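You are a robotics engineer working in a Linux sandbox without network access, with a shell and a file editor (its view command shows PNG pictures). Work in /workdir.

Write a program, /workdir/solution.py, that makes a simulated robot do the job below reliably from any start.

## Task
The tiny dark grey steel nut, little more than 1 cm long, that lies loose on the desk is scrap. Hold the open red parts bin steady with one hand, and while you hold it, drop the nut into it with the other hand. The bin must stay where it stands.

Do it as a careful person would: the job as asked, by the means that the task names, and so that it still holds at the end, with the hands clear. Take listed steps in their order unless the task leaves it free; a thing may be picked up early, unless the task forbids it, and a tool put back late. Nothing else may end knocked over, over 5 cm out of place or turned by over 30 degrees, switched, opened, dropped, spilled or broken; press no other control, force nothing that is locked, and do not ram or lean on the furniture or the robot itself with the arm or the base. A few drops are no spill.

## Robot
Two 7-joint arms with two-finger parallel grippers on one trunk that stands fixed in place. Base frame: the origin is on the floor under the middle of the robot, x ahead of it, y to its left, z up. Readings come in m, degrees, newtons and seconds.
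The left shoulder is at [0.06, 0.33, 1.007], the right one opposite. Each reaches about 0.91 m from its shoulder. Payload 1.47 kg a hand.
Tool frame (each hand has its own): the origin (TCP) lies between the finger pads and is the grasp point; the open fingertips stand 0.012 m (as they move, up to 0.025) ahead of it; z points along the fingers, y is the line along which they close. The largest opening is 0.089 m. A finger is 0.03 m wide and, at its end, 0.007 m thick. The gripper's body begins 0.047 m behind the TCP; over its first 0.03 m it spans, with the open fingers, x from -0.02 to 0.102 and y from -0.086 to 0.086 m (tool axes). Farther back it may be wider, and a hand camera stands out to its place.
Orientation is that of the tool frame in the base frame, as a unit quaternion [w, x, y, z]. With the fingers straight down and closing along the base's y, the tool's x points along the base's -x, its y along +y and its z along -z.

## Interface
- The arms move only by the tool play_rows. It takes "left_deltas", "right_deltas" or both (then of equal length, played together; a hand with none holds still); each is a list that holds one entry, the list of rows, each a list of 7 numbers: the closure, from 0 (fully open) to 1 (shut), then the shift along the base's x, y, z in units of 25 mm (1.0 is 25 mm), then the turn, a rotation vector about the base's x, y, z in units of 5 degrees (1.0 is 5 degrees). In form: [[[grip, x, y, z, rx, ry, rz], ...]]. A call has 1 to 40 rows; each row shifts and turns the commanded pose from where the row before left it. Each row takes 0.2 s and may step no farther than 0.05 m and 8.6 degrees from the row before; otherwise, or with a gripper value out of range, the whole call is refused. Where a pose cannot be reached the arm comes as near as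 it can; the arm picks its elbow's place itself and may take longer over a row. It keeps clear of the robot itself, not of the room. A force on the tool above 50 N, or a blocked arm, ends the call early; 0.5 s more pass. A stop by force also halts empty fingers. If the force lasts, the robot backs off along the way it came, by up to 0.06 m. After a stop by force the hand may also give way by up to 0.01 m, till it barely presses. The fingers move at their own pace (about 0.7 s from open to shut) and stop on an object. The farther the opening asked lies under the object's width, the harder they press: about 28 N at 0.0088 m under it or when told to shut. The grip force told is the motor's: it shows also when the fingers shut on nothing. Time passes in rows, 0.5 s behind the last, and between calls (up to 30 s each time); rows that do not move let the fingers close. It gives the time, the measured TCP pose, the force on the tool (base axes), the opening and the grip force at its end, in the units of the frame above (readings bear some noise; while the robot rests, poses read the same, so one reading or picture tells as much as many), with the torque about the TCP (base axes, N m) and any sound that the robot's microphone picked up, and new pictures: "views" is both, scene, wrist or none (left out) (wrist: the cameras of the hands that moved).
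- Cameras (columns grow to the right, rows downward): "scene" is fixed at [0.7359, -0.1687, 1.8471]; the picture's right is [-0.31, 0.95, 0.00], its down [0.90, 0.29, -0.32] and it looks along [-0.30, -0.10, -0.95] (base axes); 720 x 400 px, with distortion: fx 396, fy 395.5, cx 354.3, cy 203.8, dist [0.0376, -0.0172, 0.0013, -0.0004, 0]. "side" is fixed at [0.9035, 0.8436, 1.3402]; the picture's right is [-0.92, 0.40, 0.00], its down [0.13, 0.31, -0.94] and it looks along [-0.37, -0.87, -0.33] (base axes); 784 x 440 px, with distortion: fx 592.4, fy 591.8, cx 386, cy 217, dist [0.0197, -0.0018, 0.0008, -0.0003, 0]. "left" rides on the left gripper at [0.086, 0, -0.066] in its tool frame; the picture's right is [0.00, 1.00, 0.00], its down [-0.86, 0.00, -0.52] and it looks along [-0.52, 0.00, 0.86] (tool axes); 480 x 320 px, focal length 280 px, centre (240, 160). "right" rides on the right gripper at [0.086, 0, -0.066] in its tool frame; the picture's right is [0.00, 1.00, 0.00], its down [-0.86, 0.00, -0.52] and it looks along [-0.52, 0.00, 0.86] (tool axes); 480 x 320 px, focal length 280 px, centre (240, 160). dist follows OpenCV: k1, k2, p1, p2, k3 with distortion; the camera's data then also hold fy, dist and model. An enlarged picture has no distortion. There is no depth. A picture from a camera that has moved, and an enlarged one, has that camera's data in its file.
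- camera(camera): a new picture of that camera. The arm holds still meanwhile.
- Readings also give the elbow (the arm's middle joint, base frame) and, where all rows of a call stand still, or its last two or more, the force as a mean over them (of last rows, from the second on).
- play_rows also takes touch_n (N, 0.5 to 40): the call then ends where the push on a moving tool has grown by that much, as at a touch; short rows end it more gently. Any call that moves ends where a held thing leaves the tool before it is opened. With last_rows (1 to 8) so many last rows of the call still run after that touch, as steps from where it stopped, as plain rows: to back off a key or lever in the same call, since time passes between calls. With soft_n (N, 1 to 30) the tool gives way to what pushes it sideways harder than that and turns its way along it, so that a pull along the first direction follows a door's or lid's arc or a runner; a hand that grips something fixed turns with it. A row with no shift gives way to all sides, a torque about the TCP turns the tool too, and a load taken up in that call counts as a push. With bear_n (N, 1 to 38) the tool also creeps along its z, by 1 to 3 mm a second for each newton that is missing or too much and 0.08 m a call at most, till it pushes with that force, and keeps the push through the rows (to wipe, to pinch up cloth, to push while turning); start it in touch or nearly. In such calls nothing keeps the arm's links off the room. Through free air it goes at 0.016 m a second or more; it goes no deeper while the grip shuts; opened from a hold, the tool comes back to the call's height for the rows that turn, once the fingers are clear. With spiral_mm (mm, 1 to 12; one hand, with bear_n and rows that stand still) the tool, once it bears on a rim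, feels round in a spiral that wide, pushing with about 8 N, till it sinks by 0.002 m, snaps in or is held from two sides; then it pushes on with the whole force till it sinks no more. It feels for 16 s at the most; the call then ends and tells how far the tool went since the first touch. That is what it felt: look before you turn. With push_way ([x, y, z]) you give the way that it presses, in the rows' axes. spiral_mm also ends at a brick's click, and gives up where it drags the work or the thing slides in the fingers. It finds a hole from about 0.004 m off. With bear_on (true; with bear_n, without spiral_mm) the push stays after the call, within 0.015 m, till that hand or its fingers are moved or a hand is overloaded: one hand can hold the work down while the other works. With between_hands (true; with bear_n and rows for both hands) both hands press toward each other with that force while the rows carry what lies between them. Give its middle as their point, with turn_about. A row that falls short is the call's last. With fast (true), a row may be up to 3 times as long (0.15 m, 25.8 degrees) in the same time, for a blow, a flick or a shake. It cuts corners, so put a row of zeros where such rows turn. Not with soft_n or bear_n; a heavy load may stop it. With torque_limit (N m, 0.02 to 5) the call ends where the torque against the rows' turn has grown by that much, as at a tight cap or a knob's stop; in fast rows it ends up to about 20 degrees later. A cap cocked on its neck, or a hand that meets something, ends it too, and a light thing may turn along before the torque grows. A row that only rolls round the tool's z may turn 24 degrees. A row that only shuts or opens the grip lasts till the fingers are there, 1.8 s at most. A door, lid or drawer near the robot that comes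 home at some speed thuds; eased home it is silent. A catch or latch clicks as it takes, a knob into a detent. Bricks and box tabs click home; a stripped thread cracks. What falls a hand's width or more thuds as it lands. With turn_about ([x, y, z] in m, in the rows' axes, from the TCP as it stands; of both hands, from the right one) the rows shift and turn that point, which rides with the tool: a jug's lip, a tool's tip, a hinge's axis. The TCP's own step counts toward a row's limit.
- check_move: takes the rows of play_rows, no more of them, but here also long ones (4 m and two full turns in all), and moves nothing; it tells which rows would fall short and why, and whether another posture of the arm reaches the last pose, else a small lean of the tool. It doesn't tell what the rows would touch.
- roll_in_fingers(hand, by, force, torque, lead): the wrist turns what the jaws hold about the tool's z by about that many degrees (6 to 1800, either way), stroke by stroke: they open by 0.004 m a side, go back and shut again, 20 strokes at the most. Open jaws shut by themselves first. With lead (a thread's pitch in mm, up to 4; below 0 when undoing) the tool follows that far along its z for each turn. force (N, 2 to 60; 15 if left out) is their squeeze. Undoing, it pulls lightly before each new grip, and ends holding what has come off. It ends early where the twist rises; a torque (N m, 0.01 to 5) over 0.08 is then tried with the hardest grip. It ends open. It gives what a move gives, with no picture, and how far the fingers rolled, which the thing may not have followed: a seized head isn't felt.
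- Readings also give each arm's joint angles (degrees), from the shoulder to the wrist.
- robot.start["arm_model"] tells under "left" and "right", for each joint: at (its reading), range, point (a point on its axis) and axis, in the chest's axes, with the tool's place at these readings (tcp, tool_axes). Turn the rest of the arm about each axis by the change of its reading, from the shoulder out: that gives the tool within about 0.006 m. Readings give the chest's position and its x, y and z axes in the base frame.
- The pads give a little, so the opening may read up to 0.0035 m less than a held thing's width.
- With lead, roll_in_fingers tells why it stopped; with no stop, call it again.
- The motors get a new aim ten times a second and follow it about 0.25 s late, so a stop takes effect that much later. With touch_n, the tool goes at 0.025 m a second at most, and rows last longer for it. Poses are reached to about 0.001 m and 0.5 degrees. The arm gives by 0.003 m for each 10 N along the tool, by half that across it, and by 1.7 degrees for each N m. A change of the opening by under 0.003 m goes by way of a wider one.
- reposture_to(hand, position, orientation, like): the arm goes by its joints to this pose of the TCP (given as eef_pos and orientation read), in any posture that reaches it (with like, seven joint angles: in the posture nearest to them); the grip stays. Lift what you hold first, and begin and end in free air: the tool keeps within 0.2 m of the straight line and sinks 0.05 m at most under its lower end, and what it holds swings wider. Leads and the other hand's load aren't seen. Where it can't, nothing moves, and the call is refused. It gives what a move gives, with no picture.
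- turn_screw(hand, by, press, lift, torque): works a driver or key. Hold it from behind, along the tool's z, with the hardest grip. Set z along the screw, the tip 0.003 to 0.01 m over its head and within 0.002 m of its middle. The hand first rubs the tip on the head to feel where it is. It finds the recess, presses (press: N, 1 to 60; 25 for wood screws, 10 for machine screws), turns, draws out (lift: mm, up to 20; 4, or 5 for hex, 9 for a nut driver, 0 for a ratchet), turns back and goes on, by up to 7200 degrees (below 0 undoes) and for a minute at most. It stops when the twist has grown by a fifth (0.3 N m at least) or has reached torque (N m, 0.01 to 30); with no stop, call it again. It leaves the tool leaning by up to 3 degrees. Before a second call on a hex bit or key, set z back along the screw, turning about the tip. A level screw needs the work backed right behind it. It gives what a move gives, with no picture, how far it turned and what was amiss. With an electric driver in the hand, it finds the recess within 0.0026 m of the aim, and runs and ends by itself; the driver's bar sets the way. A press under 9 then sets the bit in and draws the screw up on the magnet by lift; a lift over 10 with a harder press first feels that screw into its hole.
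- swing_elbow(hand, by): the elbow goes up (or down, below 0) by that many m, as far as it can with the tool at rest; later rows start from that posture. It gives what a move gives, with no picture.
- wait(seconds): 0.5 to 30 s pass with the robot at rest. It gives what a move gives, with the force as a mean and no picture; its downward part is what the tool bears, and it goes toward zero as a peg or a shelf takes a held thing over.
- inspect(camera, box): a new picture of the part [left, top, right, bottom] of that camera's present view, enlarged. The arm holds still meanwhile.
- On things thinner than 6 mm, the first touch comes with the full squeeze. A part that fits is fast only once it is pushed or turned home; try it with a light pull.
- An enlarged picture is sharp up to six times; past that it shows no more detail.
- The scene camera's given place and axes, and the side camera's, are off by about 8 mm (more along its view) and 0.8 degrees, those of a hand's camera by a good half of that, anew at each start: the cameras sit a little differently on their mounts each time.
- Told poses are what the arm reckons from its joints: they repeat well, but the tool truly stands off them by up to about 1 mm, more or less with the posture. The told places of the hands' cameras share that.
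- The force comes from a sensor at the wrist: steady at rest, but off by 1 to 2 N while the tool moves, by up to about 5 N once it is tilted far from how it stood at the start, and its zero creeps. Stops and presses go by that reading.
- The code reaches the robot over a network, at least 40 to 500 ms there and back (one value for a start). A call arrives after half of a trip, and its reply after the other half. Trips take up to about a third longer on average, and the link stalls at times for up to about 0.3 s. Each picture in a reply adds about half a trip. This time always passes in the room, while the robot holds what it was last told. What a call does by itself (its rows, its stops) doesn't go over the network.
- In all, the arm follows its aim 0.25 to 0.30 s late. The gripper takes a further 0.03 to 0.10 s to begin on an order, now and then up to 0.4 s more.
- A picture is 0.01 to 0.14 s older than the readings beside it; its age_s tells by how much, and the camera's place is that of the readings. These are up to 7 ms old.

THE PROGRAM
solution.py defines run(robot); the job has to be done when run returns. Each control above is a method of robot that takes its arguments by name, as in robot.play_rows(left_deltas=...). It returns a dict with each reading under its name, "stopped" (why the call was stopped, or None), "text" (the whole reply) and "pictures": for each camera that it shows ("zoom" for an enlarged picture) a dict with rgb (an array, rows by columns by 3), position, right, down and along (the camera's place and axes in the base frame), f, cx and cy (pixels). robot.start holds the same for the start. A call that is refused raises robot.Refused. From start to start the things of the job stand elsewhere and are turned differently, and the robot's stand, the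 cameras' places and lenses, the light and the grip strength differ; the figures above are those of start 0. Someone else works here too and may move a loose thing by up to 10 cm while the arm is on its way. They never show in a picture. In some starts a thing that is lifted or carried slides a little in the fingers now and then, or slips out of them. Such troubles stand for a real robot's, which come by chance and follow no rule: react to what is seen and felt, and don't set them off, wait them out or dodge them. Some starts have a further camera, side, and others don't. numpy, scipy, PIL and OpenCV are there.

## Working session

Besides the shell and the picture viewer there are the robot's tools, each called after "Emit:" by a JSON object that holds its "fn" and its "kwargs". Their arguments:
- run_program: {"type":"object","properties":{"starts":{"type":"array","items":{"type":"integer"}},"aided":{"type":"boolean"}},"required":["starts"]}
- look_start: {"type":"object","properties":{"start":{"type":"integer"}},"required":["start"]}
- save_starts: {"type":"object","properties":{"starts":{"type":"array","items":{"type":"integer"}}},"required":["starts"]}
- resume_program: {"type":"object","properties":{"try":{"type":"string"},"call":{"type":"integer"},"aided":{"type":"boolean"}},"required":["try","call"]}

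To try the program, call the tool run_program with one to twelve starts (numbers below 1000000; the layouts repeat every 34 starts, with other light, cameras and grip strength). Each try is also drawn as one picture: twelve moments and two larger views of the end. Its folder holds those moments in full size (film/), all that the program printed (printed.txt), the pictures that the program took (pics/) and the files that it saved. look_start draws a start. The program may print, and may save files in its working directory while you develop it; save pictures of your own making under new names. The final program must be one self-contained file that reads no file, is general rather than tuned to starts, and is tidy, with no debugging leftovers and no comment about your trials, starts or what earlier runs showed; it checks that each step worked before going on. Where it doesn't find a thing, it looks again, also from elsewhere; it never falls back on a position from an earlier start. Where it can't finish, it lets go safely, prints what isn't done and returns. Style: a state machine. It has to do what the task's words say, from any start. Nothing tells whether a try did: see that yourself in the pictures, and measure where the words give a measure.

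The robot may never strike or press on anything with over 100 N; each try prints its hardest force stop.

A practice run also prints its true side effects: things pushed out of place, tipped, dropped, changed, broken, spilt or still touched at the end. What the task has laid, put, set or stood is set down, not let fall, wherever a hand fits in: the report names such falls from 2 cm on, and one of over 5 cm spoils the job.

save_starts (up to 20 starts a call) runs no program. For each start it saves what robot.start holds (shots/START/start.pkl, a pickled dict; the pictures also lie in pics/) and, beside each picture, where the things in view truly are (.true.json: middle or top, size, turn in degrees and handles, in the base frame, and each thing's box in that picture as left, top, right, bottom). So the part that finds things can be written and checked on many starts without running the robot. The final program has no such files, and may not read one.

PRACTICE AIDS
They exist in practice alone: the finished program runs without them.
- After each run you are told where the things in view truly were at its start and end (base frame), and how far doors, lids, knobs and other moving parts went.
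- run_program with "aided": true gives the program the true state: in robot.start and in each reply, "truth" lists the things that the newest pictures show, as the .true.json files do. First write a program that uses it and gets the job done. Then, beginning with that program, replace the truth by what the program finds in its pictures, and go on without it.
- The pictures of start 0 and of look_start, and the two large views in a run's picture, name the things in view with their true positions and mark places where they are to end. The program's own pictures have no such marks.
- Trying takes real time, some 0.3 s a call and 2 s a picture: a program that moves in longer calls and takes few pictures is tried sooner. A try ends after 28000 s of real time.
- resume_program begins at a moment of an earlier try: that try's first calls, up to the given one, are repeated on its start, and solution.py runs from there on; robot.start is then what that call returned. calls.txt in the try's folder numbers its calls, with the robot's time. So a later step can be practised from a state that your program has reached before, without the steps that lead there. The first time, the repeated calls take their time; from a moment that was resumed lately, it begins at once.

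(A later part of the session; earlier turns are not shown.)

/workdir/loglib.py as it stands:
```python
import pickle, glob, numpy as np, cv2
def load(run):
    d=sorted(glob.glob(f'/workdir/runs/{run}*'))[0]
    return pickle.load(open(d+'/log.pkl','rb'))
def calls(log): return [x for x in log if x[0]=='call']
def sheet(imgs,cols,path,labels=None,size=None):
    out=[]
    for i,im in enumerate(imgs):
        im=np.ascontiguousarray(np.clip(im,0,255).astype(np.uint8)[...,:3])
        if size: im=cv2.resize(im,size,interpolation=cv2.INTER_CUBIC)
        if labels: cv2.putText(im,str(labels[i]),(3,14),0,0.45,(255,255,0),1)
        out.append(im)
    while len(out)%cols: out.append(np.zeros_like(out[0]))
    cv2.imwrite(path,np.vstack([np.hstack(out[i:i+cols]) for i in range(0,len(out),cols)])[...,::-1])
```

```bash
cd /workdir && cat src/h_job.py
```

```text
# ---------------------------------------------------------------- the job

class Job:
    """The state machine. Each state is a method that returns the next state, or None at the end."""
    MOST_VISITS = {"survey": 5, "change_hold": 3, "sight_nut": 60, "search_nut": 60}
    USUAL_VISITS = 14

    def __init__(self, robot):
        self.robot = robot
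        readings = dict(robot.start)
        self.hands = [Hand(robot, side, readings) for side in ("left", "right")]
        self.holder, self.picker = self.hands
        self.fixed_cameras = [name for name in ("scene", "side") if name in robot.start["pictures"]]
        self.level = USUAL_DESK_HEIGHT
        self.bin = self.nut = self.grip = self.pinch = self.fell_at = None
        self.clutter = Clutter()
        self.sightings, self.sight_lines, self.places, self.failed_headings = [], [], [], []
        self.search_round = 0
        self.bin_stayed = self.holding = self.carrying = self.done = False
        self.visits = {}

    def run(self):
        state = self.survey
        while state is not None:
            name = state.__name__
            self.visits[name] = self.visits.get(name, 0) + 1
            if self.visits[name] > self.MOST_VISITS.get(name, self.USUAL_VISITS):
                print(f"Giving up: too many tries at {name}.")
                break
            try:
                state = state()
            except (Halted, self.robot.Refused) as trouble:
                print(f"{name}: {trouble}")
                state = self.recover
        self.finish()

    # ---- getting about

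    def other(self, hand):
        return self.hands[hand is self.hands[0]]

    def way_is_clear(self, hand, joints, floor):
        """Whether an even turn of the joints keeps off the other arm, the bin and the height given."""
        balls = hand.arm.balls(np.linspace(hand.joints, joints, 25), hand.opening)
        gaps = [(gap_between(balls, self.other(hand).balls()), ARM_GAP - 0.005),
                ((balls[..., 2] - balls[..., 3]).min(1) - floor, 0.0)]
        if self.bin is not None:
            gaps.append((gap_to_bin(balls, self.bin), 0.006))
        return all(gap.min() >= min(least, gap[0] - 0.001) for gap, least in gaps)

    def park(self, hand):
        """Take an empty hand up and back to its own side, out of the cameras' and the other hand's way."""
        self.rise(hand)
        position = hand.arm.shoulder * [1, 1.15, 0] + [0.30, 0, self.level + 0.38]
        joints = hand.arm.inverse(position[None], orientation(np.zeros(1)))[0][0]
        if np.abs(joints - hand.joints).max() > 0.05:
            hand.reposture(joints)

    def rise(self, hand):
        """Draw a hand back along its fingers until they are above the bin's rim."""
        lacking = self.level + BIN_HEIGHT + 0.04 - hand.fingertips[2]
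        if lacking > 0.005:
            position, rotation = hand.pose
            back = min(lacking / -rotation[2, 2], PICK_APPROACH)
            hand.move(position - back * rotation[:, 2] + (lacking + back * rotation[2, 2]) * UP)

    def look_at(self, hand, target, distance, past=None):
        """Bring an empty hand's camera over the target. Returns its view, or None if it can't get there."""
        self.rise(hand)
        if hand.asked < FULL_OPENING:
            hand.set_opening(FULL_OPENING)
        floor = self.level + BIN_HEIGHT + 0.02
        for by_way_of_park in (False, True):
            for extra in (0.0, 0.06):
                others = self.other(hand).balls()
                for option in look_options(hand.arm, target, distance + extra, others, past)[:25]:
                    if self.way_is_clear(hand, option.joints, floor):
                        hand.reposture(option.joints)
                        return hand.look()
            if not by_way_of_park:
                self.park(hand)
        return None

    def go_to_entry(self, hand, options, speed):
        """Go to where the best of the options that has a clear way begins. Returns that option."""
        for option in options[:40]:
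            if self.way_is_clear(hand, option.entry, self.level + 0.06):
                path = hand.arc_to(option.entry)
                if hand.can_follow(path):
                    hand.follow(path, speed)
                    return option
        return None

    def let_go_of_bin(self):
        if self.holding:
            self.holder.set_opening(HOLD_OPENING)
            self.holding = False
            self.holder.back_off(HOLD_APPROACH + 0.02, speed=0.08)

    # ---- looking

    def fixed_views(self):
        return [View(self.robot.camera(camera=name)["pictures"][name]) for name in self.fixed_cameras]

    def specks_in(self, views):
        """Spots in the fixed cameras' views that may be the nut and lie within an arm's reach."""
        found = []
        for view, weight in zip(views, (1.0, 0.7)):
            for score, point in find_specks(view, desk_mask(view, self.bin[:3]), self.level):
                if any(np.linalg.norm(point - hand.arm.shoulder) < 0.98 for hand in self.hands):
                    found.append((score * weight, point))
        return [point for _, point in distinct(found, 0.05)]

    def desk_places(self, spacing):
        """A grid over the reachable area at the desk's height, nearest to the last known place first."""
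        x, y = combinations(np.arange(0.45, 0.95, spacing), np.arange(-0.5, 0.6, spacing))
        places = np.column_stack([x, y, np.full(len(x), self.level)])
        centre = next((known[:3] for known in (self.nut, self.bin) if known is not None), places.mean(0))
        return places[np.argsort(np.linalg.norm(places - centre, axis=-1))]

    def nearer_hand(self, point):
        return min(self.hands, key=lambda hand: np.linalg.norm(point - hand.arm.shoulder))

    def bin_still_there(self):
        """Look from the holding hand; if the bin is where it was, sharpen its pose with this view too."""
        sighting = BinSighting(self.holder.look())
        if not sighting.agrees(self.bin):
            return False
        self.sightings.append(sighting)
        fits = [fit_bin(self.sightings, self.bin + [0, 0, 0, flip], 0.01, (2.5, 0.8)) for flip in (0, np.pi)]
        turned = np.diff([sum(s.quality(fit) for s in self.sightings) for fit in fits])[0] > 0
        self.bin = fits[int(turned)]
        if turned:
            self.grip = self.grip * [-1, -1, -1, 1]
        self.level = self.bin[2]
        return True

    def bin_is_held(self):
        hand = self.holder
        return self.holding and 0.3 * WALL < hand.opening < 2 * WALL and hand.read("finger_force") > 5

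    def nut_is_held(self):
        return NUT_BLOCK - 0.0015 < self.picker.opening < np.hypot(NUT_LENGTH, NUT_WIDTH) + 0.002

    def spot_nut(self, hand, aim):
        """Look down at a place, from a second side if need be. Returns the nut's pose or None, and the view."""
        views = []
        for aside in (0.0, 0.08):
            view = self.look_at(hand, aim + aside * unit((aim - self.bin[:3]) * LEVEL), 0.30, self.bin)
            if view is None:
                continue
            view.hide(self.other(hand).balls())
            views.append(view)
            specks = find_specks(view, desk_mask(view, aim), self.level)[:3]
            if self.fell_at is not None:
                specks += specks_in_bin(view, self.bin)[:3]
                if len(views) == 2:
                    specks += [(score, point) for score, point in raised_specks(views, self.level)
                               if np.linalg.norm(point - self.fell_at) < 0.15 and not over_bin(self.bin, point)][:3]
            for _, point in distinct(specks, 0.01):
                pose, clearness = fit_nut(hand.look_closely(view, point, 0.06), point)
                if clearness > NUT_CLEARNESS:
                    return pose, view
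        return None, None

    def nut_still_there(self):
        """Look from the picking hand; if the nut is about where it was, update its pose."""
        view, point = self.picker.look(), self.nut[:3]
        if not view.inside(view.project(point), 10):
            return False
        pose, clearness = fit_nut(self.picker.look_closely(view, point, 0.04), point, self.nut[3] + np.radians([-8, 0, 8]))
        if clearness < 0.75 * NUT_CLEARNESS:
            return False
        self.sight_lines.append((view.origin, pose[:3]))
        self.nut = np.append(meeting_point(self.sight_lines, self.sight_lines[0][1][2]), pose[3])
        return True

    def ways_to_pick(self):
        """The grips of the nut, best first; those like one that has failed come later."""
        on_desk = self.nut[2] < self.level + 0.006
        options = pick_options(self.picker.arm, self.nut, self.bin, self.clutter if on_desk else None, self.holder.balls())
        for heading in self.failed_headings:
            options.cost += 0.5 * (np.abs(wrap(options.pinch[:, 0] - heading)) < 0.4)
        return options.best_first()

    def ways_to_rake(self):
        if away_from_bin(self.bin, self.nut[:3])[0] > BESIDE_BIN - 0.01 or self.visits.get("rake_nut", 0) > MOST_RAKES:
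            return []
        return rake_options(self.picker.arm, self.nut, self.bin, self.clutter, self.holder.balls())

    # ---- states

    def survey(self):
        """Find the bin and the nut roughly, with the fixed cameras."""
        if self.visits["survey"] == 1:
            views = [View(self.robot.start["pictures"][name]) for name in self.fixed_cameras]
        else:
            for hand in self.hands:
                if not (self.carrying and hand is self.picker):
                    self.park(hand)
            views = self.fixed_views()
        fits = [BinSighting(view).locate(self.level, 0.008) for view in views]
        good = [pose for pose, overlap in fits if overlap > 0.8]
        if not good:
            return self.survey if self.visits["survey"] == 1 else self.search_bin
        self.bin = good[0]
        self.level = self.bin[2]
        if self.nut is None:
            self.nut = next((np.append(point, 0.0) for point in self.specks_in(views)), None)
        return self.sight_bin if self.carrying else self.choose_hands

    def search_bin(self):
        """The fixed cameras don't show the bin: sweep the desk with the hand cameras."""
        self.bin = None
        for place in self.desk_places(0.3):
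            hand = self.nearer_hand(place)
            if self.carrying and hand is self.picker:
                continue
            view = self.look_at(hand, place, 0.42)
            pose, overlap = BinSighting(view).locate(self.level, 0.02) if view else (None, 0.0)
            self.park(hand)
            if overlap > 0.8:
                self.bin = pose
                return self.sight_bin if self.carrying else self.choose_hands
        print("The bin was not found.")
        return None

    def choose_hands(self):
        """Give the bin to one hand and the nut to the other, whichever way round suits their reach."""
        costs = [min(rank_holds(hand.arm, self.other(hand).arm, self.bin, self.nut).cost, default=np.inf)
                 for hand in self.hands]
        self.holder = self.hands[int(np.argmin(costs))] if min(costs) < np.inf else self.nearer_hand(self.bin[:3])
        self.picker = self.other(self.holder)
        self.park(self.picker)
        return self.sight_bin

    def sight_bin(self):
        """Measure the bin's pose, and with it the desk's height, from above."""
        view = self.look_at(self.holder, self.bin[:3] + UP * BIN_HEIGHT, 0.28)
        if view is None:
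            return self.survey
        sighting = BinSighting(view)
        pose, overlap = sighting.locate(self.level, 0.03)
        if overlap < 0.8:
            return self.survey
        shift = np.linalg.norm(pose[:2] - self.bin[:2])
        self.bin_stayed = bool(self.sightings) and shift < 0.004
        self.bin, self.sightings = pose, [sighting]
        if shift > 0.05:
            return self.sight_bin if self.carrying else self.choose_hands
        self.level = pose[2]
        self.clutter.add(view, pose, pose[:3])
        return self.hold_bin

    def hold_bin(self):
        """Come down astride a long wall, centre on it and pinch it."""
        hand = self.holder
        options = rank_holds(hand.arm, self.picker.arm, self.bin, None if self.carrying else self.nut)
        hand.set_opening(HOLD_OPENING)
        option = self.go_to_entry(hand, options, 0.18)
        if option is None:
            return self.survey
        self.grip = option.grip
        for back, guard in ((HOLD_DEPTH + 0.016, {}), (0.0, {"touch_n": 4.0}), (0.0, {})):
            if not self.bin_still_there() and not self.bin_stayed:
                return self.sight_bin
            position, rotation = hold_pose(self.bin, *self.grip)
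            hand.move(position - back * rotation[:, 2], rotation, speed=0.06, **guard)
        self.holding = True
        hand.set_opening(0.0)
        if not self.bin_is_held():
            self.let_go_of_bin()
            return self.sight_bin
        return self.carry_nut if self.carrying else self.sight_nut

    def sight_nut(self):
        """Look at the nut from above: make sure that it is the nut, and map what lies around it."""
        if self.nut is None:
            return self.search_nut
        aim = np.append(self.nut[:2], self.level)
        hand = self.picker if self.holding else self.nearer_hand(aim)
        if not self.holding:
            self.park(self.other(hand))
        pose, view = self.spot_nut(hand, aim)
        if pose is None:
            return self.search_nut
        self.nut, self.places, self.search_round = pose, [], 0
        if over_bin(self.bin, pose[:3], -0.002):
            self.done = True
            return None
        if not self.holding:
            return self.choose_hands
        if np.linalg.norm(pose[:2] - aim[:2]) > 0.10:
            return self.sight_nut
        self.clutter.add(view, self.bin, pose[:3])
        self.sight_lines = [(view.origin, pose[:3])]
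        return self.approach_nut

    def search_nut(self):
        """The nut isn't where it was expected: take the next place to look."""
        if not self.places:
            return self.widen_search
        self.nut = np.append(self.places.pop(0), 0.0)
        return self.sight_nut

    def widen_search(self):
        """List places to look: first what the fixed cameras show; then, with both arms
        out of the way, also the bin's inside and the whole desk."""
        self.search_round += 1
        if self.search_round > 3:
            print("The nut was not found.")
            return None
        self.park(self.picker)
        if self.search_round == 1:
            self.places = self.specks_in(self.fixed_views())[:2]
            return self.search_nut
        self.let_go_of_bin()
        self.park(self.holder)
        if self.fell_at is not None:
            self.places = [to_base(self.bin, [0, along, 0]) for along in (-0.05, 0.05)] + [self.fell_at]
        self.places += self.specks_in(self.fixed_views())[:3] + list(self.desk_places(0.25))
        return self.search_nut

    def approach_nut(self):
        """Bring the parted fingers close over the nut, looking at each stage."""
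        hand = self.picker
        options = self.ways_to_pick()
        if min(options.cost, default=np.inf) > POOR_GRIP and len(self.ways_to_rake()):
            return self.rake_nut
        hand.set_opening(NUT_OPENING)
        option = self.go_to_entry(hand, options, 0.18)
        if option is None:
            return self.change_hold
        self.pinch = option.pinch
        self.failed_headings.append(option.pinch[0])
        by_feel = len(self.failed_headings) % 3 == 0
        if not self.nut_still_there() and not by_feel:
            return self.sight_nut
        position, rotation = pick_pose(self.nut, *self.pinch)
        hand.move(position - 0.025 * rotation[:, 2] + HOVER * UP, rotation)
        return self.grip_nut if self.nut_still_there() or by_feel else self.sight_nut

    def rake_nut(self):
        """The nut lies too near the bin for a good grip: draw it out with the shut fingertips."""
        hand = self.picker
        hand.set_opening(0.0)
        option = self.go_to_entry(hand, self.ways_to_rake(), 0.18)
        if option is None:
            return self.change_hold
        distance, away = away_from_bin(self.bin, self.nut[:3])
        stroke = np.arange(0.01, BESIDE_BIN + 0.011 - distance, 0.005)[:, None] * away
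        stroke = stroke[np.cumprod(self.clutter.distance_at(self.nut[:3] + stroke) > 0.025).sum() - 1]
        hand.move(option.backed(0.04), option.rotation)
        hand.move(option.position, option.rotation, speed=0.025, touch_n=4.0)
        if hand.feel(-option.further * away):
            hand.move(hand.pose[0] + 0.001 * away)
        if hand.feel(-2 * HOVER * UP):
            hand.move(hand.pose[0] - 0.0007 * UP)
            hand.move(hand.pose[0] + stroke, speed=0.025)
            self.nut[:3] += stroke
        return self.sight_nut

    def change_hold(self):
        """The picking hand can't get at the nut: free both hands and share the work out anew."""
        self.rise(self.picker)
        self.let_go_of_bin()
        self.park(self.holder)
        return self.choose_hands

    def grip_nut(self):
        """Go down around the nut until the fingertips touch what it lies on, shut them and lift."""
        hand = self.picker
        position, rotation = pick_pose(self.nut, *self.pinch)
        hand.move(position + HOVER * UP, rotation, speed=0.025, touch_n=4.0)
        if not hand.feel(-2 * HOVER * UP):
            return self.sight_nut
        hand.set_opening(0.0)
        if not self.nut_is_held():
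            hand.set_opening(NUT_OPENING)
            return self.sight_nut
        self.carrying, self.failed_headings = True, []
        hand.move(hand.pose[0] + 0.01 * UP, speed=0.03)
        hand.back_off(PICK_APPROACH - 0.01, speed=0.10)
        return self.carry_nut

    def carry_nut(self):
        """Take the nut up to the held bin, slowly across its wall and down toward its floor."""
        hand, others = self.picker, self.holder.balls()
        if not self.nut_is_held():
            return self.nut_lost
        drops = drop_options(hand.arm, self.bin).clear_of_arm(hand.arm, NUT_OPENING, others)
        option = None
        if len(drops) and self.bin_is_held():
            drops.cost += 0.1 * np.abs(drops.entry - hand.joints).max(1)
            options = carry_options(hand.arm, hand.joints, drops.best_first(24), self.bin, self.clutter, others)
            option = self.go_to_entry(hand, options, 0.15)
        if option is None:
            self.let_go_of_bin()
            return self.sight_bin
        for position, pace in ((option.backed(DROP_APPROACH), {"speed": 0.06}), (option.position, {"speed": 0.025, "touch_n": 6.0})):
            if not self.nut_is_held():
                return self.nut_lost
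            hand.move(position, option.rotation, **pace)
        return self.drop_nut

    def drop_nut(self):
        """Let the nut go, if the other hand still has the bin. The next state looks for it in there."""
        hand = self.picker
        if not self.bin_is_held():
            self.rise(hand)
            return self.carry_nut
        hand.set_opening(NUT_OPENING)
        self.expect_nut_below(hand.fingertips)
        return self.sight_nut

    def nut_lost(self):
        """The nut has left the fingers, somewhat before the place where that was noticed."""
        print("The nut slipped out of the fingers.")
        way_back = (self.nut[:3] - self.picker.fingertips) * LEVEL
        self.expect_nut_below(self.picker.fingertips + unit(way_back) * min(0.05, np.linalg.norm(way_back)))
        return self.sight_nut

    def expect_nut_below(self, point):
        self.carrying = False
        self.fell_at = np.append(point[:2], self.level)
        self.nut = np.append(self.fell_at, 0.0)

    def recover(self):
        """After a move that went wrong: get clear, then go on from what is still true."""
        if self.carrying and not self.nut_is_held():
            return self.nut_lost
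        self.rise(self.picker)
        if not self.holding:
            self.rise(self.holder)
            return self.survey
        return self.carry_nut if self.carrying else self.sight_nut

    def put_nut_back(self):
        """Set a nut that is still in the fingers down where it was taken from."""
        hand = self.picker
        if self.carrying and self.nut_is_held():
            self.rise(hand)
            option = self.go_to_entry(hand, self.ways_to_pick(), 0.15)
            if option is not None:
                hand.move(option.position + HOVER * UP, option.rotation)
                hand.feel(-2 * HOVER * UP)
                hand.set_opening(NUT_OPENING)
                self.carrying = False

    def finish(self):
        """Let go of everything, take the hands clear and tell how it went."""
        for step in (self.put_nut_back, lambda: self.park(self.picker), self.let_go_of_bin, lambda: self.park(self.holder)):
            try:
                step()
            except (Halted, self.robot.Refused) as trouble:
                print(f"While getting clear: {trouble}")
        print("Done: the nut is in the bin." if self.done else "Not done: the nut was not seen in the bin.")


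def run(robot):
    Job(robot).run()
```

Emit:
{"fn": "run_program", "kwargs": {"starts": [30,2,3,4,5,7,8,9], "aided": true}}

```text
start 30: the program ran to its end; ended at 101 s after 49 calls; force stops 0; side effects: none; picture: runs/008_start30/film.png
truly, at the start (base frame, m): slot nut middle [0.585, -0.367, 0.753], turned -46.0 degrees; reject bin middle [0.625, -0.209, 0.812], turned 3.0 degrees; panel clamp knob middle [0.376, -0.581, 0.794], turned to -0.0 degrees (shut 0.0, open 180.0); conveyor clamp knob middle [0.324, -0.581, 0.794], turned to 0.0 degrees (shut 0.0, open 180.0); emergency stop switch middle [0.411, -0.49, 0.725], slid to 0.0 (shut 0.0, open 0.006); handling clamp knob middle [0.674, -0.581, 0.794], turned to 0.0 degrees (shut 0.0, open 180.0); green start button middle [0.282, -0.554, 0.746], slid to -0.0 (shut 0.0, open 0.002); red stop button middle [0.249, -0.554, 0.746], slid to -0.0 (shut 0.0, open 0.002); grey reset button middle [0.282, -0.544, 0.72], slid to -0.0 (shut 0.0, open 0.002); feed clamp knob middle [0.726, -0.581, 0.794], turned to -0.0 degrees (shut 0.0, open 180.0)
truly, at the end (base frame, m): slot nut middle [0.626, -0.263, 0.757], turned -88.0 degrees; reject bin middle [0.625, -0.209, 0.812], turned 4.0 degrees; panel clamp knob middle [0.376, -0.581, 0.794], turned to -0.0 degrees (shut 0.0, open 180.0); conveyor clamp knob middle [0.324, -0.581, 0.794], turned to 0.0 degrees (shut 0.0, open 180.0); emergency stop switch middle [0.411, -0.49, 0.725], slid to 0.0 (shut 0.0, open 0.006); green start button middle [0.282, -0.554, 0.746], slid to -0.0 (shut 0.0, open 0.002); red stop button middle [0.249, -0.554, 0.746], slid to -0.0 (shut 0.0, open 0.002); mode key switch middle [0.249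, -0.527, 0.727], turned to 0.0 degrees (shut 0.0, open 90.0); grey reset button middle [0.282, -0.544, 0.72], slid to -0.0 (shut 0.0, open 0.002)
truly, parts that move: panel clamp knob turns from 0 (shut) to 180 (open) degrees: -0 at the start, -0 to -0 on the way, -0 at the end; conveyor clamp knob turns from 0 (shut) to 180 (open) degrees: 0 at the start, 0 to 0 on the way, 0 at the end; emergency stop switch slides from 0 (shut) to 6 (open) mm: 0 at the start, 0 to 0 on the way, 0 at the end; handling clamp knob turns from 0 (shut) to 180 (open) degrees: 0 at the start, 0 to 0 on the way, 0 at the end; green start button slides from 0 (shut) to 2 (open) mm: -0 at the start, -0 to -0 on the way, -0 at the end; red stop button slides from 0 (shut) to 2 (open) mm: -0 at the start, -0 to -0 on the way, -0 at the end; grey reset button slides from 0 (shut) to 2 (open) mm: -0 at the start, -0 to -0 on the way, -0 at the end; feed clamp knob turns from 0 (shut) to 180 (open) degrees: -0 at the start, -0 to -0 on the way, -0 at the end
Done: the nut is in the bin.

start 2: the program ran to its end; ended at 99 s after 48 calls; force stops 0; side effects: none; picture: runs/008_start2/film.png
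truly, at the start (base frame, m): slot nut middle [0.574, -0.236, 0.753], turned -20.0 degrees; reject bin middle [0.616, 0.043, 0.812], turned -1.0 degrees
truly, at the end (base frame, m): slot nut middle [0.63, -0.019, 0.757], turned -2.0 degrees; reject bin middle [0.615, 0.044, 0.812], turned -1.0 degrees; panel clamp knob middle [0.376, -0.581, 0.794], turned to -0.0 degrees (shut 0.0, open 180.0); conveyor clamp knob middle [0.324, -0.581, 0.794], turned to 0.0 degrees (shut 0.0, open 180.0); emergency stop switch middle [0.411, -0.49, 0.725], slid to 0.0 (shut 0.0, open 0.006); green start button middle [0.282, -0.554, 0.746], slid to -0.0 (shut 0.0, open 0.002); red stop button middle [0.249, -0.554, 0.746], slid to -0.0 (shut 0.0, open 0.002); mode key switch middle [0.249, -0.526, 0.727], turned to 0.0 degrees (shut 0.0, open 90.0); grey reset button middle [0.282, -0.543, 0.72], slid to -0.0 (shut 0.0, open 0.002)
truly, parts that move: panel clamp knob turns from 0 (shut) to 180 (open) degrees: -0 at the start, -0 to -0 on the way, -0 at the end; conveyor clamp knob turns from 0 (shut) to 180 (open) degrees: 0 at the start, 0 to 0 on the way, 0 at the end; emergency stop switch slides from 0 (shut) to 6 (open) mm: 0 at the start, 0 to 0 on the way, 0 at the end; green start button slides from 0 (shut) to 2 (open) mm: -0 at the start, -0 to -0 on the way, -0 at the end; red stop button slides from 0 (shut) to 2 (open) mm: -0 at the start, -0 to -0 on the way, -0 at the end; mode key switch turns from 0 (shut) to 90 (open) degrees: 0 at the start, 0 to 0 on the way, 0 at the end; laptop's lid turns from 0 (shut) to 130 (open) degrees: -0 at the start, -0 to -0 on the way, -0 at the end; handling clamp knob turns from 0 (shut) to 180 (open) degrees: 0 at the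 start, 0 to 0 on the way, 0 at the end
carry_nut: stopped in row 24 (right hand): the held thing left the tool; the commanded pose is now the measured one
The nut slipped out of the fingers.
Done: the nut is in the bin.

start 3: the program ran to its end; ended at 131 s after 67 calls; force stops 0; side effects: none; picture: runs/008_start3/film.png
truly, at the start (base frame, m): slot nut middle [0.779, -0.489, 0.753], turned 74.0 degrees; reject bin middle [0.631, 0.086, 0.812], turned 168.0 degrees; conveyor clamp knob middle [0.374, -0.581, 0.794], turned to 0.0 degrees (shut 0.0, open 180.0); panel clamp knob middle [0.426, -0.581, 0.794], turned to -0.0 degrees (shut 0.0, open 180.0); red stop button middle [0.299, -0.554, 0.746], slid to -0.0 (shut 0.0, open 0.002); green start button middle [0.332, -0.554, 0.746], slid to -0.0 (shut 0.0, open 0.002); console clamp knob middle [0.074, -0.581, 0.793], turned to -0.0 degrees (shut 0.0, open 180.0); mode key switch middle [0.299, -0.527, 0.727], turned to 0.0 degrees (shut 0.0, open 90.0); grey reset button middle [0.332, -0.544, 0.72], slid to -0.0 (shut 0.0, open 0.002); sorting clamp knob middle [0.023, -0.581, 0.794], turned to 0.0 degrees (shut 0.0, open 180.0); emergency stop switch middle [0.461, -0.49, 0.725], slid to 0.0 (shut 0.0, open 0.006)
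truly, at the end (base frame, m): slot nut middle [0.636, 0.062, 0.757], turned 163.0 degrees; reject bin middle [0.63, 0.086, 0.812], turned 168.0 degrees; conveyor clamp knob middle [0.374, -0.581, 0.794], turned to 0.0 degrees (shut 0.0, open 180.0); panel clamp knob middle [0.426, -0.581, 0.794], turned to -0.0 degrees (shut 0.0, open 180.0); green start button middle [0.332, -0.554, 0.746], slid to -0.0 (shut 0.0, open 0.002); red stop button middle [0.299, -0.554, 0.746], slid to -0.0 (shut 0.0, open 0.002); emergency stop switch middle [0.461, -0.49, 0.725], slid to 0.0 (shut 0.0, open 0.006); mode key switch middle [0.299, -0.527, 0.727], turned to 0.0 degrees (shut 0.0, open 90.0); grey reset button middle [0.332, -0.544, 0.72], slid to -0.0 (shut 0.0, open 0.002)
truly, parts that move: conveyor clamp knob turns from 0 (shut) to 180 (open) degrees: 0 at the start, 0 to 0 on the way, 0 at the end; panel clamp knob turns from 0 (shut) to 180 (open) degrees: -0 at the start, -0 to -0 on the way, -0 at the end; red stop button slides from 0 (shut) to 2 (open) mm: -0 at the start, -0 to -0 on the way, -0 at the end; green start button slides from 0 (shut) to 2 (open) mm: -0 at the start, -0 to -0 on the way, -0 at the end; console clamp knob turns from 0 (shut) to 180 (open) degrees: -0 at the start, -0 to -0 on the way, -0 at the end; mode key switch turns from 0 (shut) to 90 (open) degrees: 0 at the start, 0 to 0 on the way, 0 at the end; grey reset button slides from 0 (shut) to 2 (open) mm: -0 at the start, -0 to -0 on the way, -0 at the end; sorting clamp knob turns from 0 (shut) to 180 (open) degrees: 0 at the start, 0 to 0 on the way, 0 at the end
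Done: the nut is in the bin.

start 4: the program ran to its end; ended at 266 s after 140 calls; force stops 0; side effects: none; picture: runs/008_start4/film.png
truly, at the start (base frame, m): slot nut middle [0.622, -0.331, 0.753], turned 59.0 degrees; reject bin middle [0.655, -0.097, 0.812], turned -173.0 degrees
truly, at the end (base frame, m): slot nut middle [0.624, -0.19, 0.757], turned -99.0 degrees; reject bin middle [0.653, -0.097, 0.812], turned -173.0 degrees; conveyor clamp knob middle [0.374, -0.631, 0.794], turned to 0.0 degrees (shut 0.0, open 180.0); panel clamp knob middle [0.426, -0.631, 0.794], turned to -0.0 degrees (shut 0.0, open 180.0); green start button middle [0.332, -0.604, 0.746], slid to -0.0 (shut 0.0, open 0.002); emergency stop switch middle [0.461, -0.54, 0.725], slid to 0.0 (shut 0.0, open 0.006); red stop button middle [0.299, -0.604, 0.746], slid to -0.0 (shut 0.0, open 0.002)
truly, parts that move: conveyor clamp knob turns from 0 (shut) to 180 (open) degrees: 0 at the start, 0 to 0 on the way, 0 at the end; panel clamp knob turns from 0 (shut) to 180 (open) degrees: -0 at the start, -0 to -0 on the way, -0 at the end; green start button slides from 0 (shut) to 2 (open) mm: -0 at the start, -0 to -0 on the way, -0 at the end; emergency stop switch slides from 0 (shut) to 6 (open) mm: 0 at the start, 0 to 0 on the way, 0 at the end; red stop button slides from 0 (shut) to 2 (open) mm: -0 at the start, -0 to -0 on the way, -0 at the end; mode key switch turns from 0 (shut) to 90 (open) degrees: 0 at the start, 0 to 0 on the way, 0 at the end; laptop's lid turns from 0 (shut) to 130 (open) degrees: -0 at the start, -0 to -0 on the way, -0 at the end; handling clamp knob turns from 0 (shut) to 180 (open) degrees: 0 at the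 start, 0 to 0 on the way, 0 at the end
carry_nut: stopped in row 37 (right hand): the held thing left the tool; the commanded pose is now the measured one
The nut slipped out of the fingers.
carry_nut: stopped in row 40 (right hand): the held thing left the tool; the commanded pose is now the measured one
The nut slipped out of the fingers.
Done: the nut is in the bin.

start 5: the program ran to its end; ended at 102 s after 49 calls; force stops 0; side effects: none; picture: runs/008_start5/film.png
truly, at the start (base frame, m): slot nut middle [0.721, -0.305, 0.753], turned -105.0 degrees; reject bin middle [0.578, -0.013, 0.812], turned -21.0 degrees; conveyor clamp knob middle [0.324, -0.531, 0.794], turned to 0.0 degrees (shut 0.0, open 180.0); panel clamp knob middle [0.376, -0.531, 0.794], turned to -0.0 degrees (shut 0.0, open 180.0)
truly, at the end (base frame, m): slot nut middle [0.556, -0.063, 0.757], turned -25.0 degrees; reject bin middle [0.577, -0.013, 0.812], turned -22.0 degrees; panel clamp knob middle [0.376, -0.531, 0.794], turned to -0.0 degrees (shut 0.0, open 180.0); conveyor clamp knob middle [0.324, -0.531, 0.794], turned to 0.0 degrees (shut 0.0, open 180.0); green start button middle [0.282, -0.504, 0.746], slid to -0.0 (shut 0.0, open 0.002); emergency stop switch middle [0.411, -0.44, 0.725], slid to 0.0 (shut 0.0, open 0.006); red stop button middle [0.249, -0.504, 0.746], slid to -0.0 (shut 0.0, open 0.002); mode key switch middle [0.249, -0.476, 0.727], turned to 0.0 degrees (shut 0.0, open 90.0); grey reset button middle [0.282, -0.493, 0.72], slid to -0.0 (shut 0.0, open 0.002)
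truly, parts that move: conveyor clamp knob turns from 0 (shut) to 180 (open) degrees: 0 at the start, 0 to 0 on the way, 0 at the end; panel clamp knob turns from 0 (shut) to 180 (open) degrees: -0 at the start, -0 to -0 on the way, -0 at the end; green start button slides from 0 (shut) to 2 (open) mm: -0 at the start, -0 to -0 on the way, -0 at the end; emergency stop switch slides from 0 (shut) to 6 (open) mm: 0 at the start, 0 to 0 on the way, 0 at the end; red stop button slides from 0 (shut) to 2 (open) mm: -0 at the start, -0 to -0 on the way, -0 at the end; mode key switch turns from 0 (shut) to 90 (open) degrees: 0 at the start, 0 to 0 on the way, 0 at the end; grey reset button slides from 0 (shut) to 2 (open) mm: -0 at the start, -0 to -0 on the way, -0 at the end; handling clamp knob turns from 0 (shut) to 180 (open) degrees: 0 at the start, 0 to 0 on the way, 0 at the end
Done: the nut is in the bin.

start 7: the program ran to its end; ended at 97 s after 49 calls; force stops 0; side effects: none; picture: runs/008_start7/film.png
truly, at the start (base frame, m): slot nut middle [0.695, -0.427, 0.753], turned -169.0 degrees; reject bin middle [0.631, 0.097, 0.812], turned 110.0 degrees
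truly, at the end (base frame, m): slot nut middle [0.633, 0.096, 0.757], turned 110.0 degrees; reject bin middle [0.631, 0.096, 0.812], turned 109.0 degrees; panel clamp knob middle [0.376, -0.581, 0.794], turned to -0.0 degrees (shut 0.0, open 180.0); conveyor clamp knob middle [0.324, -0.581, 0.794], turned to 0.0 degrees (shut 0.0, open 180.0); emergency stop switch middle [0.411, -0.49, 0.725], slid to 0.0 (shut 0.0, open 0.006); green start button middle [0.282, -0.554, 0.746], slid to -0.0 (shut 0.0, open 0.002); red stop button middle [0.249, -0.554, 0.746], slid to -0.0 (shut 0.0, open 0.002); mode key switch middle [0.249, -0.527, 0.727], turned to 0.0 degrees (shut 0.0, open 90.0); grey reset button middle [0.282, -0.544, 0.72], slid to -0.0 (shut 0.0, open 0.002)
truly, parts that move: panel clamp knob turns from 0 (shut) to 180 (open) degrees: -0 at the start, -0 to -0 on the way, -0 at the end; conveyor clamp knob turns from 0 (shut) to 180 (open) degrees: 0 at the start, 0 to 0 on the way, 0 at the end; emergency stop switch slides from 0 (shut) to 6 (open) mm: 0 at the start, 0 to 0 on the way, 0 at the end; green start button slides from 0 (shut) to 2 (open) mm: -0 at the start, -0 to -0 on the way, -0 at the end; red stop button slides from 0 (shut) to 2 (open) mm: -0 at the start, -0 to -0 on the way, -0 at the end; mode key switch turns from 0 (shut) to 90 (open) degrees: 0 at the start, 0 to 0 on the way, 0 at the end; grey reset button slides from 0 (shut) to 2 (open) mm: -0 at the start, -0 to -0 on the way, -0 at the end; handling clamp knob turns from 0 (shut) to 180 (open) degrees: 0 at the start, 0 to 0 on the way, 0 at the end
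Done: the nut is in the bin.

start 8: the program ran to its end; ended at 124 s after 67 calls; force stops 0; side effects: none; picture: runs/008_start8/film.png
truly, at the start (base frame, m): slot nut middle [0.772, -0.476, 0.753], turned -129.0 degrees; reject bin middle [0.624, 0.047, 0.812], turned -59.0 degrees; conveyor clamp knob middle [0.324, -0.631, 0.794], turned to 0.0 degrees (shut 0.0, open 180.0); panel clamp knob middle [0.376, -0.631, 0.794], turned to -0.0 degrees (shut 0.0, open 180.0); green start button middle [0.282, -0.604, 0.746], slid to -0.0 (shut 0.0, open 0.002); red stop button middle [0.249, -0.604, 0.746], slid to -0.0 (shut 0.0, open 0.002); mode key switch middle [0.249, -0.577, 0.727], turned to 0.0 degrees (shut 0.0, open 90.0); grey reset button middle [0.282, -0.594, 0.72], slid to -0.0 (shut 0.0, open 0.002); emergency stop switch middle [0.411, -0.54, 0.725], slid to 0.0 (shut 0.0, open 0.006); console clamp knob middle [0.024, -0.631, 0.793], turned to -0.0 degrees (shut 0.0, open 180.0); sorting clamp knob middle [-0.027, -0.631, 0.794], turned to 0.0 degrees (shut 0.0, open 180.0)
truly, at the end (base frame, m): slot nut middle [0.567, 0.015, 0.757], turned 121.0 degrees; reject bin middle [0.623, 0.048, 0.812], turned -59.0 degrees; panel clamp knob middle [0.376, -0.631, 0.794], turned to -0.0 degrees (shut 0.0, open 180.0); conveyor clamp knob middle [0.324, -0.631, 0.794], turned to 0.0 degrees (shut 0.0, open 180.0); emergency stop switch middle [0.411, -0.54, 0.725], slid to 0.0 (shut 0.0, open 0.006)
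truly, parts that move: conveyor clamp knob turns from 0 (shut) to 180 (open) degrees: 0 at the start, 0 to 0 on the way, 0 at the end; panel clamp knob turns from 0 (shut) to 180 (open) degrees: -0 at the start, -0 to -0 on the way, -0 at the end; green start button slides from 0 (shut) to 2 (open) mm: -0 at the start, -0 to -0 on the way, -0 at the end; red stop button slides from 0 (shut) to 2 (open) mm: -0 at the start, -0 to -0 on the way, -0 at the end; mode key switch turns from 0 (shut) to 90 (open) degrees: 0 at the start, 0 to 0 on the way, 0 at the end; grey reset button slides from 0 (shut) to 2 (open) mm: -0 at the start, -0 to -0 on the way, -0 at the end; emergency stop switch slides from 0 (shut) to 6 (open) mm: 0 at the start, 0 to 0 on the way, 0 at the end; console clamp knob turns from 0 (shut) to 180 (open) degrees: -0 at the start, -0 to -0 on the way, -0 at the end
Done: the nut is in the bin.

start 9: the program ran to its end; ended at 138 s after 63 calls; force stops 0; side effects: none; picture: runs/008_start9/film.png
truly, at the start (base frame, m): slot nut middle [0.521, -0.377, 0.753], turned 6.0 degrees; reject bin middle [0.592, 0.016, 0.812], turned 17.0 degrees
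truly, at the end (base frame, m): slot nut middle [0.621, -0.031, 0.757], turned 23.0 degrees; reject bin middle [0.593, 0.017, 0.812], turned 18.0 degrees; panel clamp knob middle [0.376, -0.581, 0.794], turned to -0.0 degrees (shut 0.0, open 180.0); conveyor clamp knob middle [0.324, -0.581, 0.794], turned to 0.0 degrees (shut 0.0, open 180.0); emergency stop switch middle [0.411, -0.49, 0.725], slid to 0.0 (shut 0.0, open 0.006); green start button middle [0.282, -0.554, 0.746], slid to -0.0 (shut 0.0, open 0.002); red stop button middle [0.249, -0.554, 0.746], slid to -0.0 (shut 0.0, open 0.002); mode key switch middle [0.249, -0.527, 0.727], turned to 0.0 degrees (shut 0.0, open 90.0); grey reset button middle [0.282, -0.544, 0.72], slid to -0.0 (shut 0.0, open 0.002)
truly, parts that move: panel clamp knob turns from 0 (shut) to 180 (open) degrees: -0 at the start, -0 to -0 on the way, -0 at the end; conveyor clamp knob turns from 0 (shut) to 180 (open) degrees: 0 at the start, 0 to 0 on the way, 0 at the end; emergency stop switch slides from 0 (shut) to 6 (open) mm: 0 at the start, 0 to 0 on the way, 0 at the end; green start button slides from 0 (shut) to 2 (open) mm: -0 at the start, -0 to -0 on the way, -0 at the end; red stop button slides from 0 (shut) to 2 (open) mm: -0 at the start, -0 to -0 on the way, -0 at the end; handling clamp knob turns from 0 (shut) to 180 (open) degrees: 0 at the start, 0 to 0 on the way, 0 at the end; grey reset button slides from 0 (shut) to 2 (open) mm: -0 at the start, -0 to -0 on the way, -0 at the end; mode key switch turns from 0 (shut) to 90 (open) degrees: 0 at the start, 0 to 0 on the way, 0 at the end
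Done: the nut is in the bin.
```

```bash
cd /workdir; python3 rep.py 8; cat runs/008_start4/trace.txt | cut -c1-200; cat runs/008_start2/trace.txt | tail -15 | cut -c1-200
```

```text
008_start2 t=99 sv ch sb hb[l 1mm z-0 0d] sn(0.99/2/0) an(0.85/2/3)(0.65/1/2) gn[l0 o7.9] cn REC LOST sn(0.85/2/1) F
008_start3 t=131 sv ch sb hb[l 1mm z-2 0d] sn(0.87/2/1) an(0.31/2/2)(0.54/0/1) gn[l8 o22.1] sn(0.70/3/2) an(0.99/1/1)(0.99/1/1) gn[l15 o8.0] cn dn sn(0.91/2/1) F
008_start30 t=101 sv ch sb hb[l 2mm z-2 -0d] sn(0.78/1/0) an(0.46/1/1)(0.93/0/0) gn[l29 o11.8] cn dn sn(0.92/1/1) F
008_start4 t=266 sv ch sb hb[l 1mm z-2 1d] sn(0.92/2/1) an(0.88/1/1)(0.53/1/2) gn[l0 o7.9] cn REC LOST sn(0.73/55/0) an RAKE !touch sn(0.24/3/84)(0.88/1/0) an(0.58/1/1)(0.16/4/8) sn(0.90/41/2) an RAKE !touch sn(0.77/1/0) an(0.94/3/2)(0.93/1/2) gn[l-15 o7.9] cn REC LOST sn SN WS SN sn SN sn SN WS SN sn(0.35/3/4)(0.14/31/16)(0.17/215/15) SN sn(0.78/2/0) F
008_start5 t=102 sv ch sb hb[l 6mm z+0 -1d] sn(0.66/2/1) an(0.82/2/3)(0.60/2/1) gn[l0 o7.9] cn dn sn(0.76/1/1) F
008_start7 t=97 sv ch sb hb[l 1mm z-1 0d] sn(0.99/1/1) an(0.53/1/3)(0.74/1/3) gn[l0 o8.0] cn dn sn(0.90/0/0) F
008_start8 t=124 sv ch sb hb[l 16mm z-1 -0d] sn(0.80/1/2) an(0.94/1/1)(0.99/1/1) gn[l15 o22.0] sn(0.80/2/2) an(0.72/0/0)(0.98/0/0) gn[l0 o7.9] cn dn sn(0.81/1/1) F
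008_start9 t=138 sv ch sb hb[l 6mm z-2 -0d] sn(0.89/0/2) an(0.63/1/1)(0.03/83/15) sn(0.64/1/3) an(0.94/0/0)(0.71/0/2) gn[l0 o8.1] cn dn sn(0.99/1/1) F
>> survey t=0 call=0
>> choose_hands t=0 call=0
>> sight_bin t=10.4 call=2
>> hold_bin t=15.4 call=5
   option 13 2.5707
   bin_still_there True [0.6543, -0.0982, 0.7477, 3.2719]
   bin_still_there True [0.654, -0.0983, 0.7474, 3.273]
   bin_still_there True [0.654, -0.0983, 0.7477, 3.2735]
   bin_is_held True [0.654, -0.0983, 0.7477, 3.2735]
>> sight_nut t=34.0 call=15
     fit_nut [0.6213, -0.3325, 0.7477, 1.0432] 0.9162
>> approach_nut t=37.6 call=19
   option 704 0.3141
     fit_nut [0.6219, -0.3298, 0.7477, 1.0082] 0.878
   nut_still_there True [0.6215, -0.3314, 0.7501, 1.0082]
     fit_nut [0.6216, -0.3318, 0.7501, 0.9922] 0.5261
   nut_still_there True [0.6216, -0.3315, 0.7498, 0.9922]
>> grip_nut t=51.8 call=27
>> carry_nut t=65.2 call=32
   bin_is_held True [0.654, -0.0983, 0.7477, 3.2735]
PRINT carry_nut: stopped in row 37 (right hand): the held thing left the tool; the commanded pose is now the measured one
>> recover t=74.5 call=34
>> nut_lost t=74.5 call=34
PRINT The nut slipped out of the fingers.
>> sight_nut t=74.5 call=34
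     fit_nut [0.6253, -0.2352, 0.7477, 1.2617] 0.7311
>> approach_nut t=79.4 call=39
>> rake_nut t=79.4 call=39
   option 25 0.2335
>> sight_nut t=101.3 call=48
     fit_nut [0.6268, -0.2523, 0.7477, 2.9048] 0.2353
     fit_nut [0.6275, -0.2498, 0.7477, 1.2249] 0.8833
>> approach_nut t=115.7 call=58
   option 110 3.9322
     fit_nut [0.629, -0.2497, 0.7477, 1.1999] 0.5773
   nut_still_there True [0.6284, -0.2498, 0.7476, 1.1999]
     fit_nut [0.6248, -0.2517, 0.7476, 1.3678] 0.1616
   nut_still_there False [0.6284, -0.2498, 0.7476, 1.1999]
>> sight_nut t=129.0 call=66
     fit_nut [0.6278, -0.2503, 0.7477, 1.2642] 0.9029
>> approach_nut t=138.2 call=72
>> rake_nut t=138.2 call=72
   option 25 0.1319
>> sight_nut t=158.9 call=81
     fit_nut [0.6321, -0.2747, 0.7477, 1.2039] 0.7695
>> approach_nut t=167.7 call=87
   option 240 2.1371
     fit_nut [0.6326, -0.2709, 0.7477, 1.2461] 0.9437
   nut_still_there True [0.6319, -0.2738, 0.7509, 1.2461]
     fit_nut [0.6319, -0.2742, 0.7509, 1.2395] 0.9302
   nut_still_there True [0.632, -0.2738, 0.7506, 1.2395]
>> grip_nut t=181.7 call=95
>> carry_nut t=195.3 call=100
   bin_is_held True [0.654, -0.0983, 0.7477, 3.2735]
PRINT carry_nut: stopped in row 40 (right hand): the held thing left the tool; the commanded pose is now the measured one
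>> recover t=205.8 call=102
>> nut_lost t=205.8 call=102
PRINT The nut slipped out of the fingers.
>> sight_nut t=205.8 call=102
>> search_nut t=214.6 call=109
>> widen_search t=214.6 call=109
>> search_nut t=220.0 call=113
>> sight_nut t=220.0 call=113
>> search_nut t=232.0 call=119
>> sight_nut t=232.0 call=119
>> search_nut t=232.0 call=119
>> widen_search t=232.0 call=119
>> search_nut t=240.6 call=125
>> sight_nut t=240.6 call=125
     fit_nut [0.6236, -0.1925, 0.7507, 1.3414] 0.3468
     fit_nut [0.593, -0.1895, 0.7507, 1.69] 0.1432
     fit_nut [0.7048, 0.0089, 0.7507, 1.1596] 0.169
>> search_nut t=253.1 call=134
>> sight_nut t=253.1 call=134
     fit_nut [0.6235, -0.1914, 0.7507, 1.4187] 0.7779
>> finish t=260.0 call=138
PRINT Done: the nut is in the bin.
   nut_still_there True [0.5735, -0.2374, 0.7503, 2.8522]
     fit_nut [0.5745, -0.237, 0.7503, 2.7548] 0.6484
   nut_still_there True [0.5736, -0.237, 0.7494, 2.7548]
>> grip_nut t=50.6 call=27
>> carry_nut t=64.0 call=32
   bin_is_held True [0.6166, 0.0432, 0.7498, -0.015]
   option 135 2.9632
PRINT carry_nut: stopped in row 24 (right hand): the held thing left the tool; the commanded pose is now the measured one
>> recover t=77.0 call=36
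>> nut_lost t=77.0 call=36
PRINT The nut slipped out of the fingers.
>> sight_nut t=77.0 call=36
     fit_nut [0.6299, -0.0207, 0.7528, -0.0105] 0.8474
>> finish t=84.4 call=42
PRINT Done: the nut is in the bin.
```

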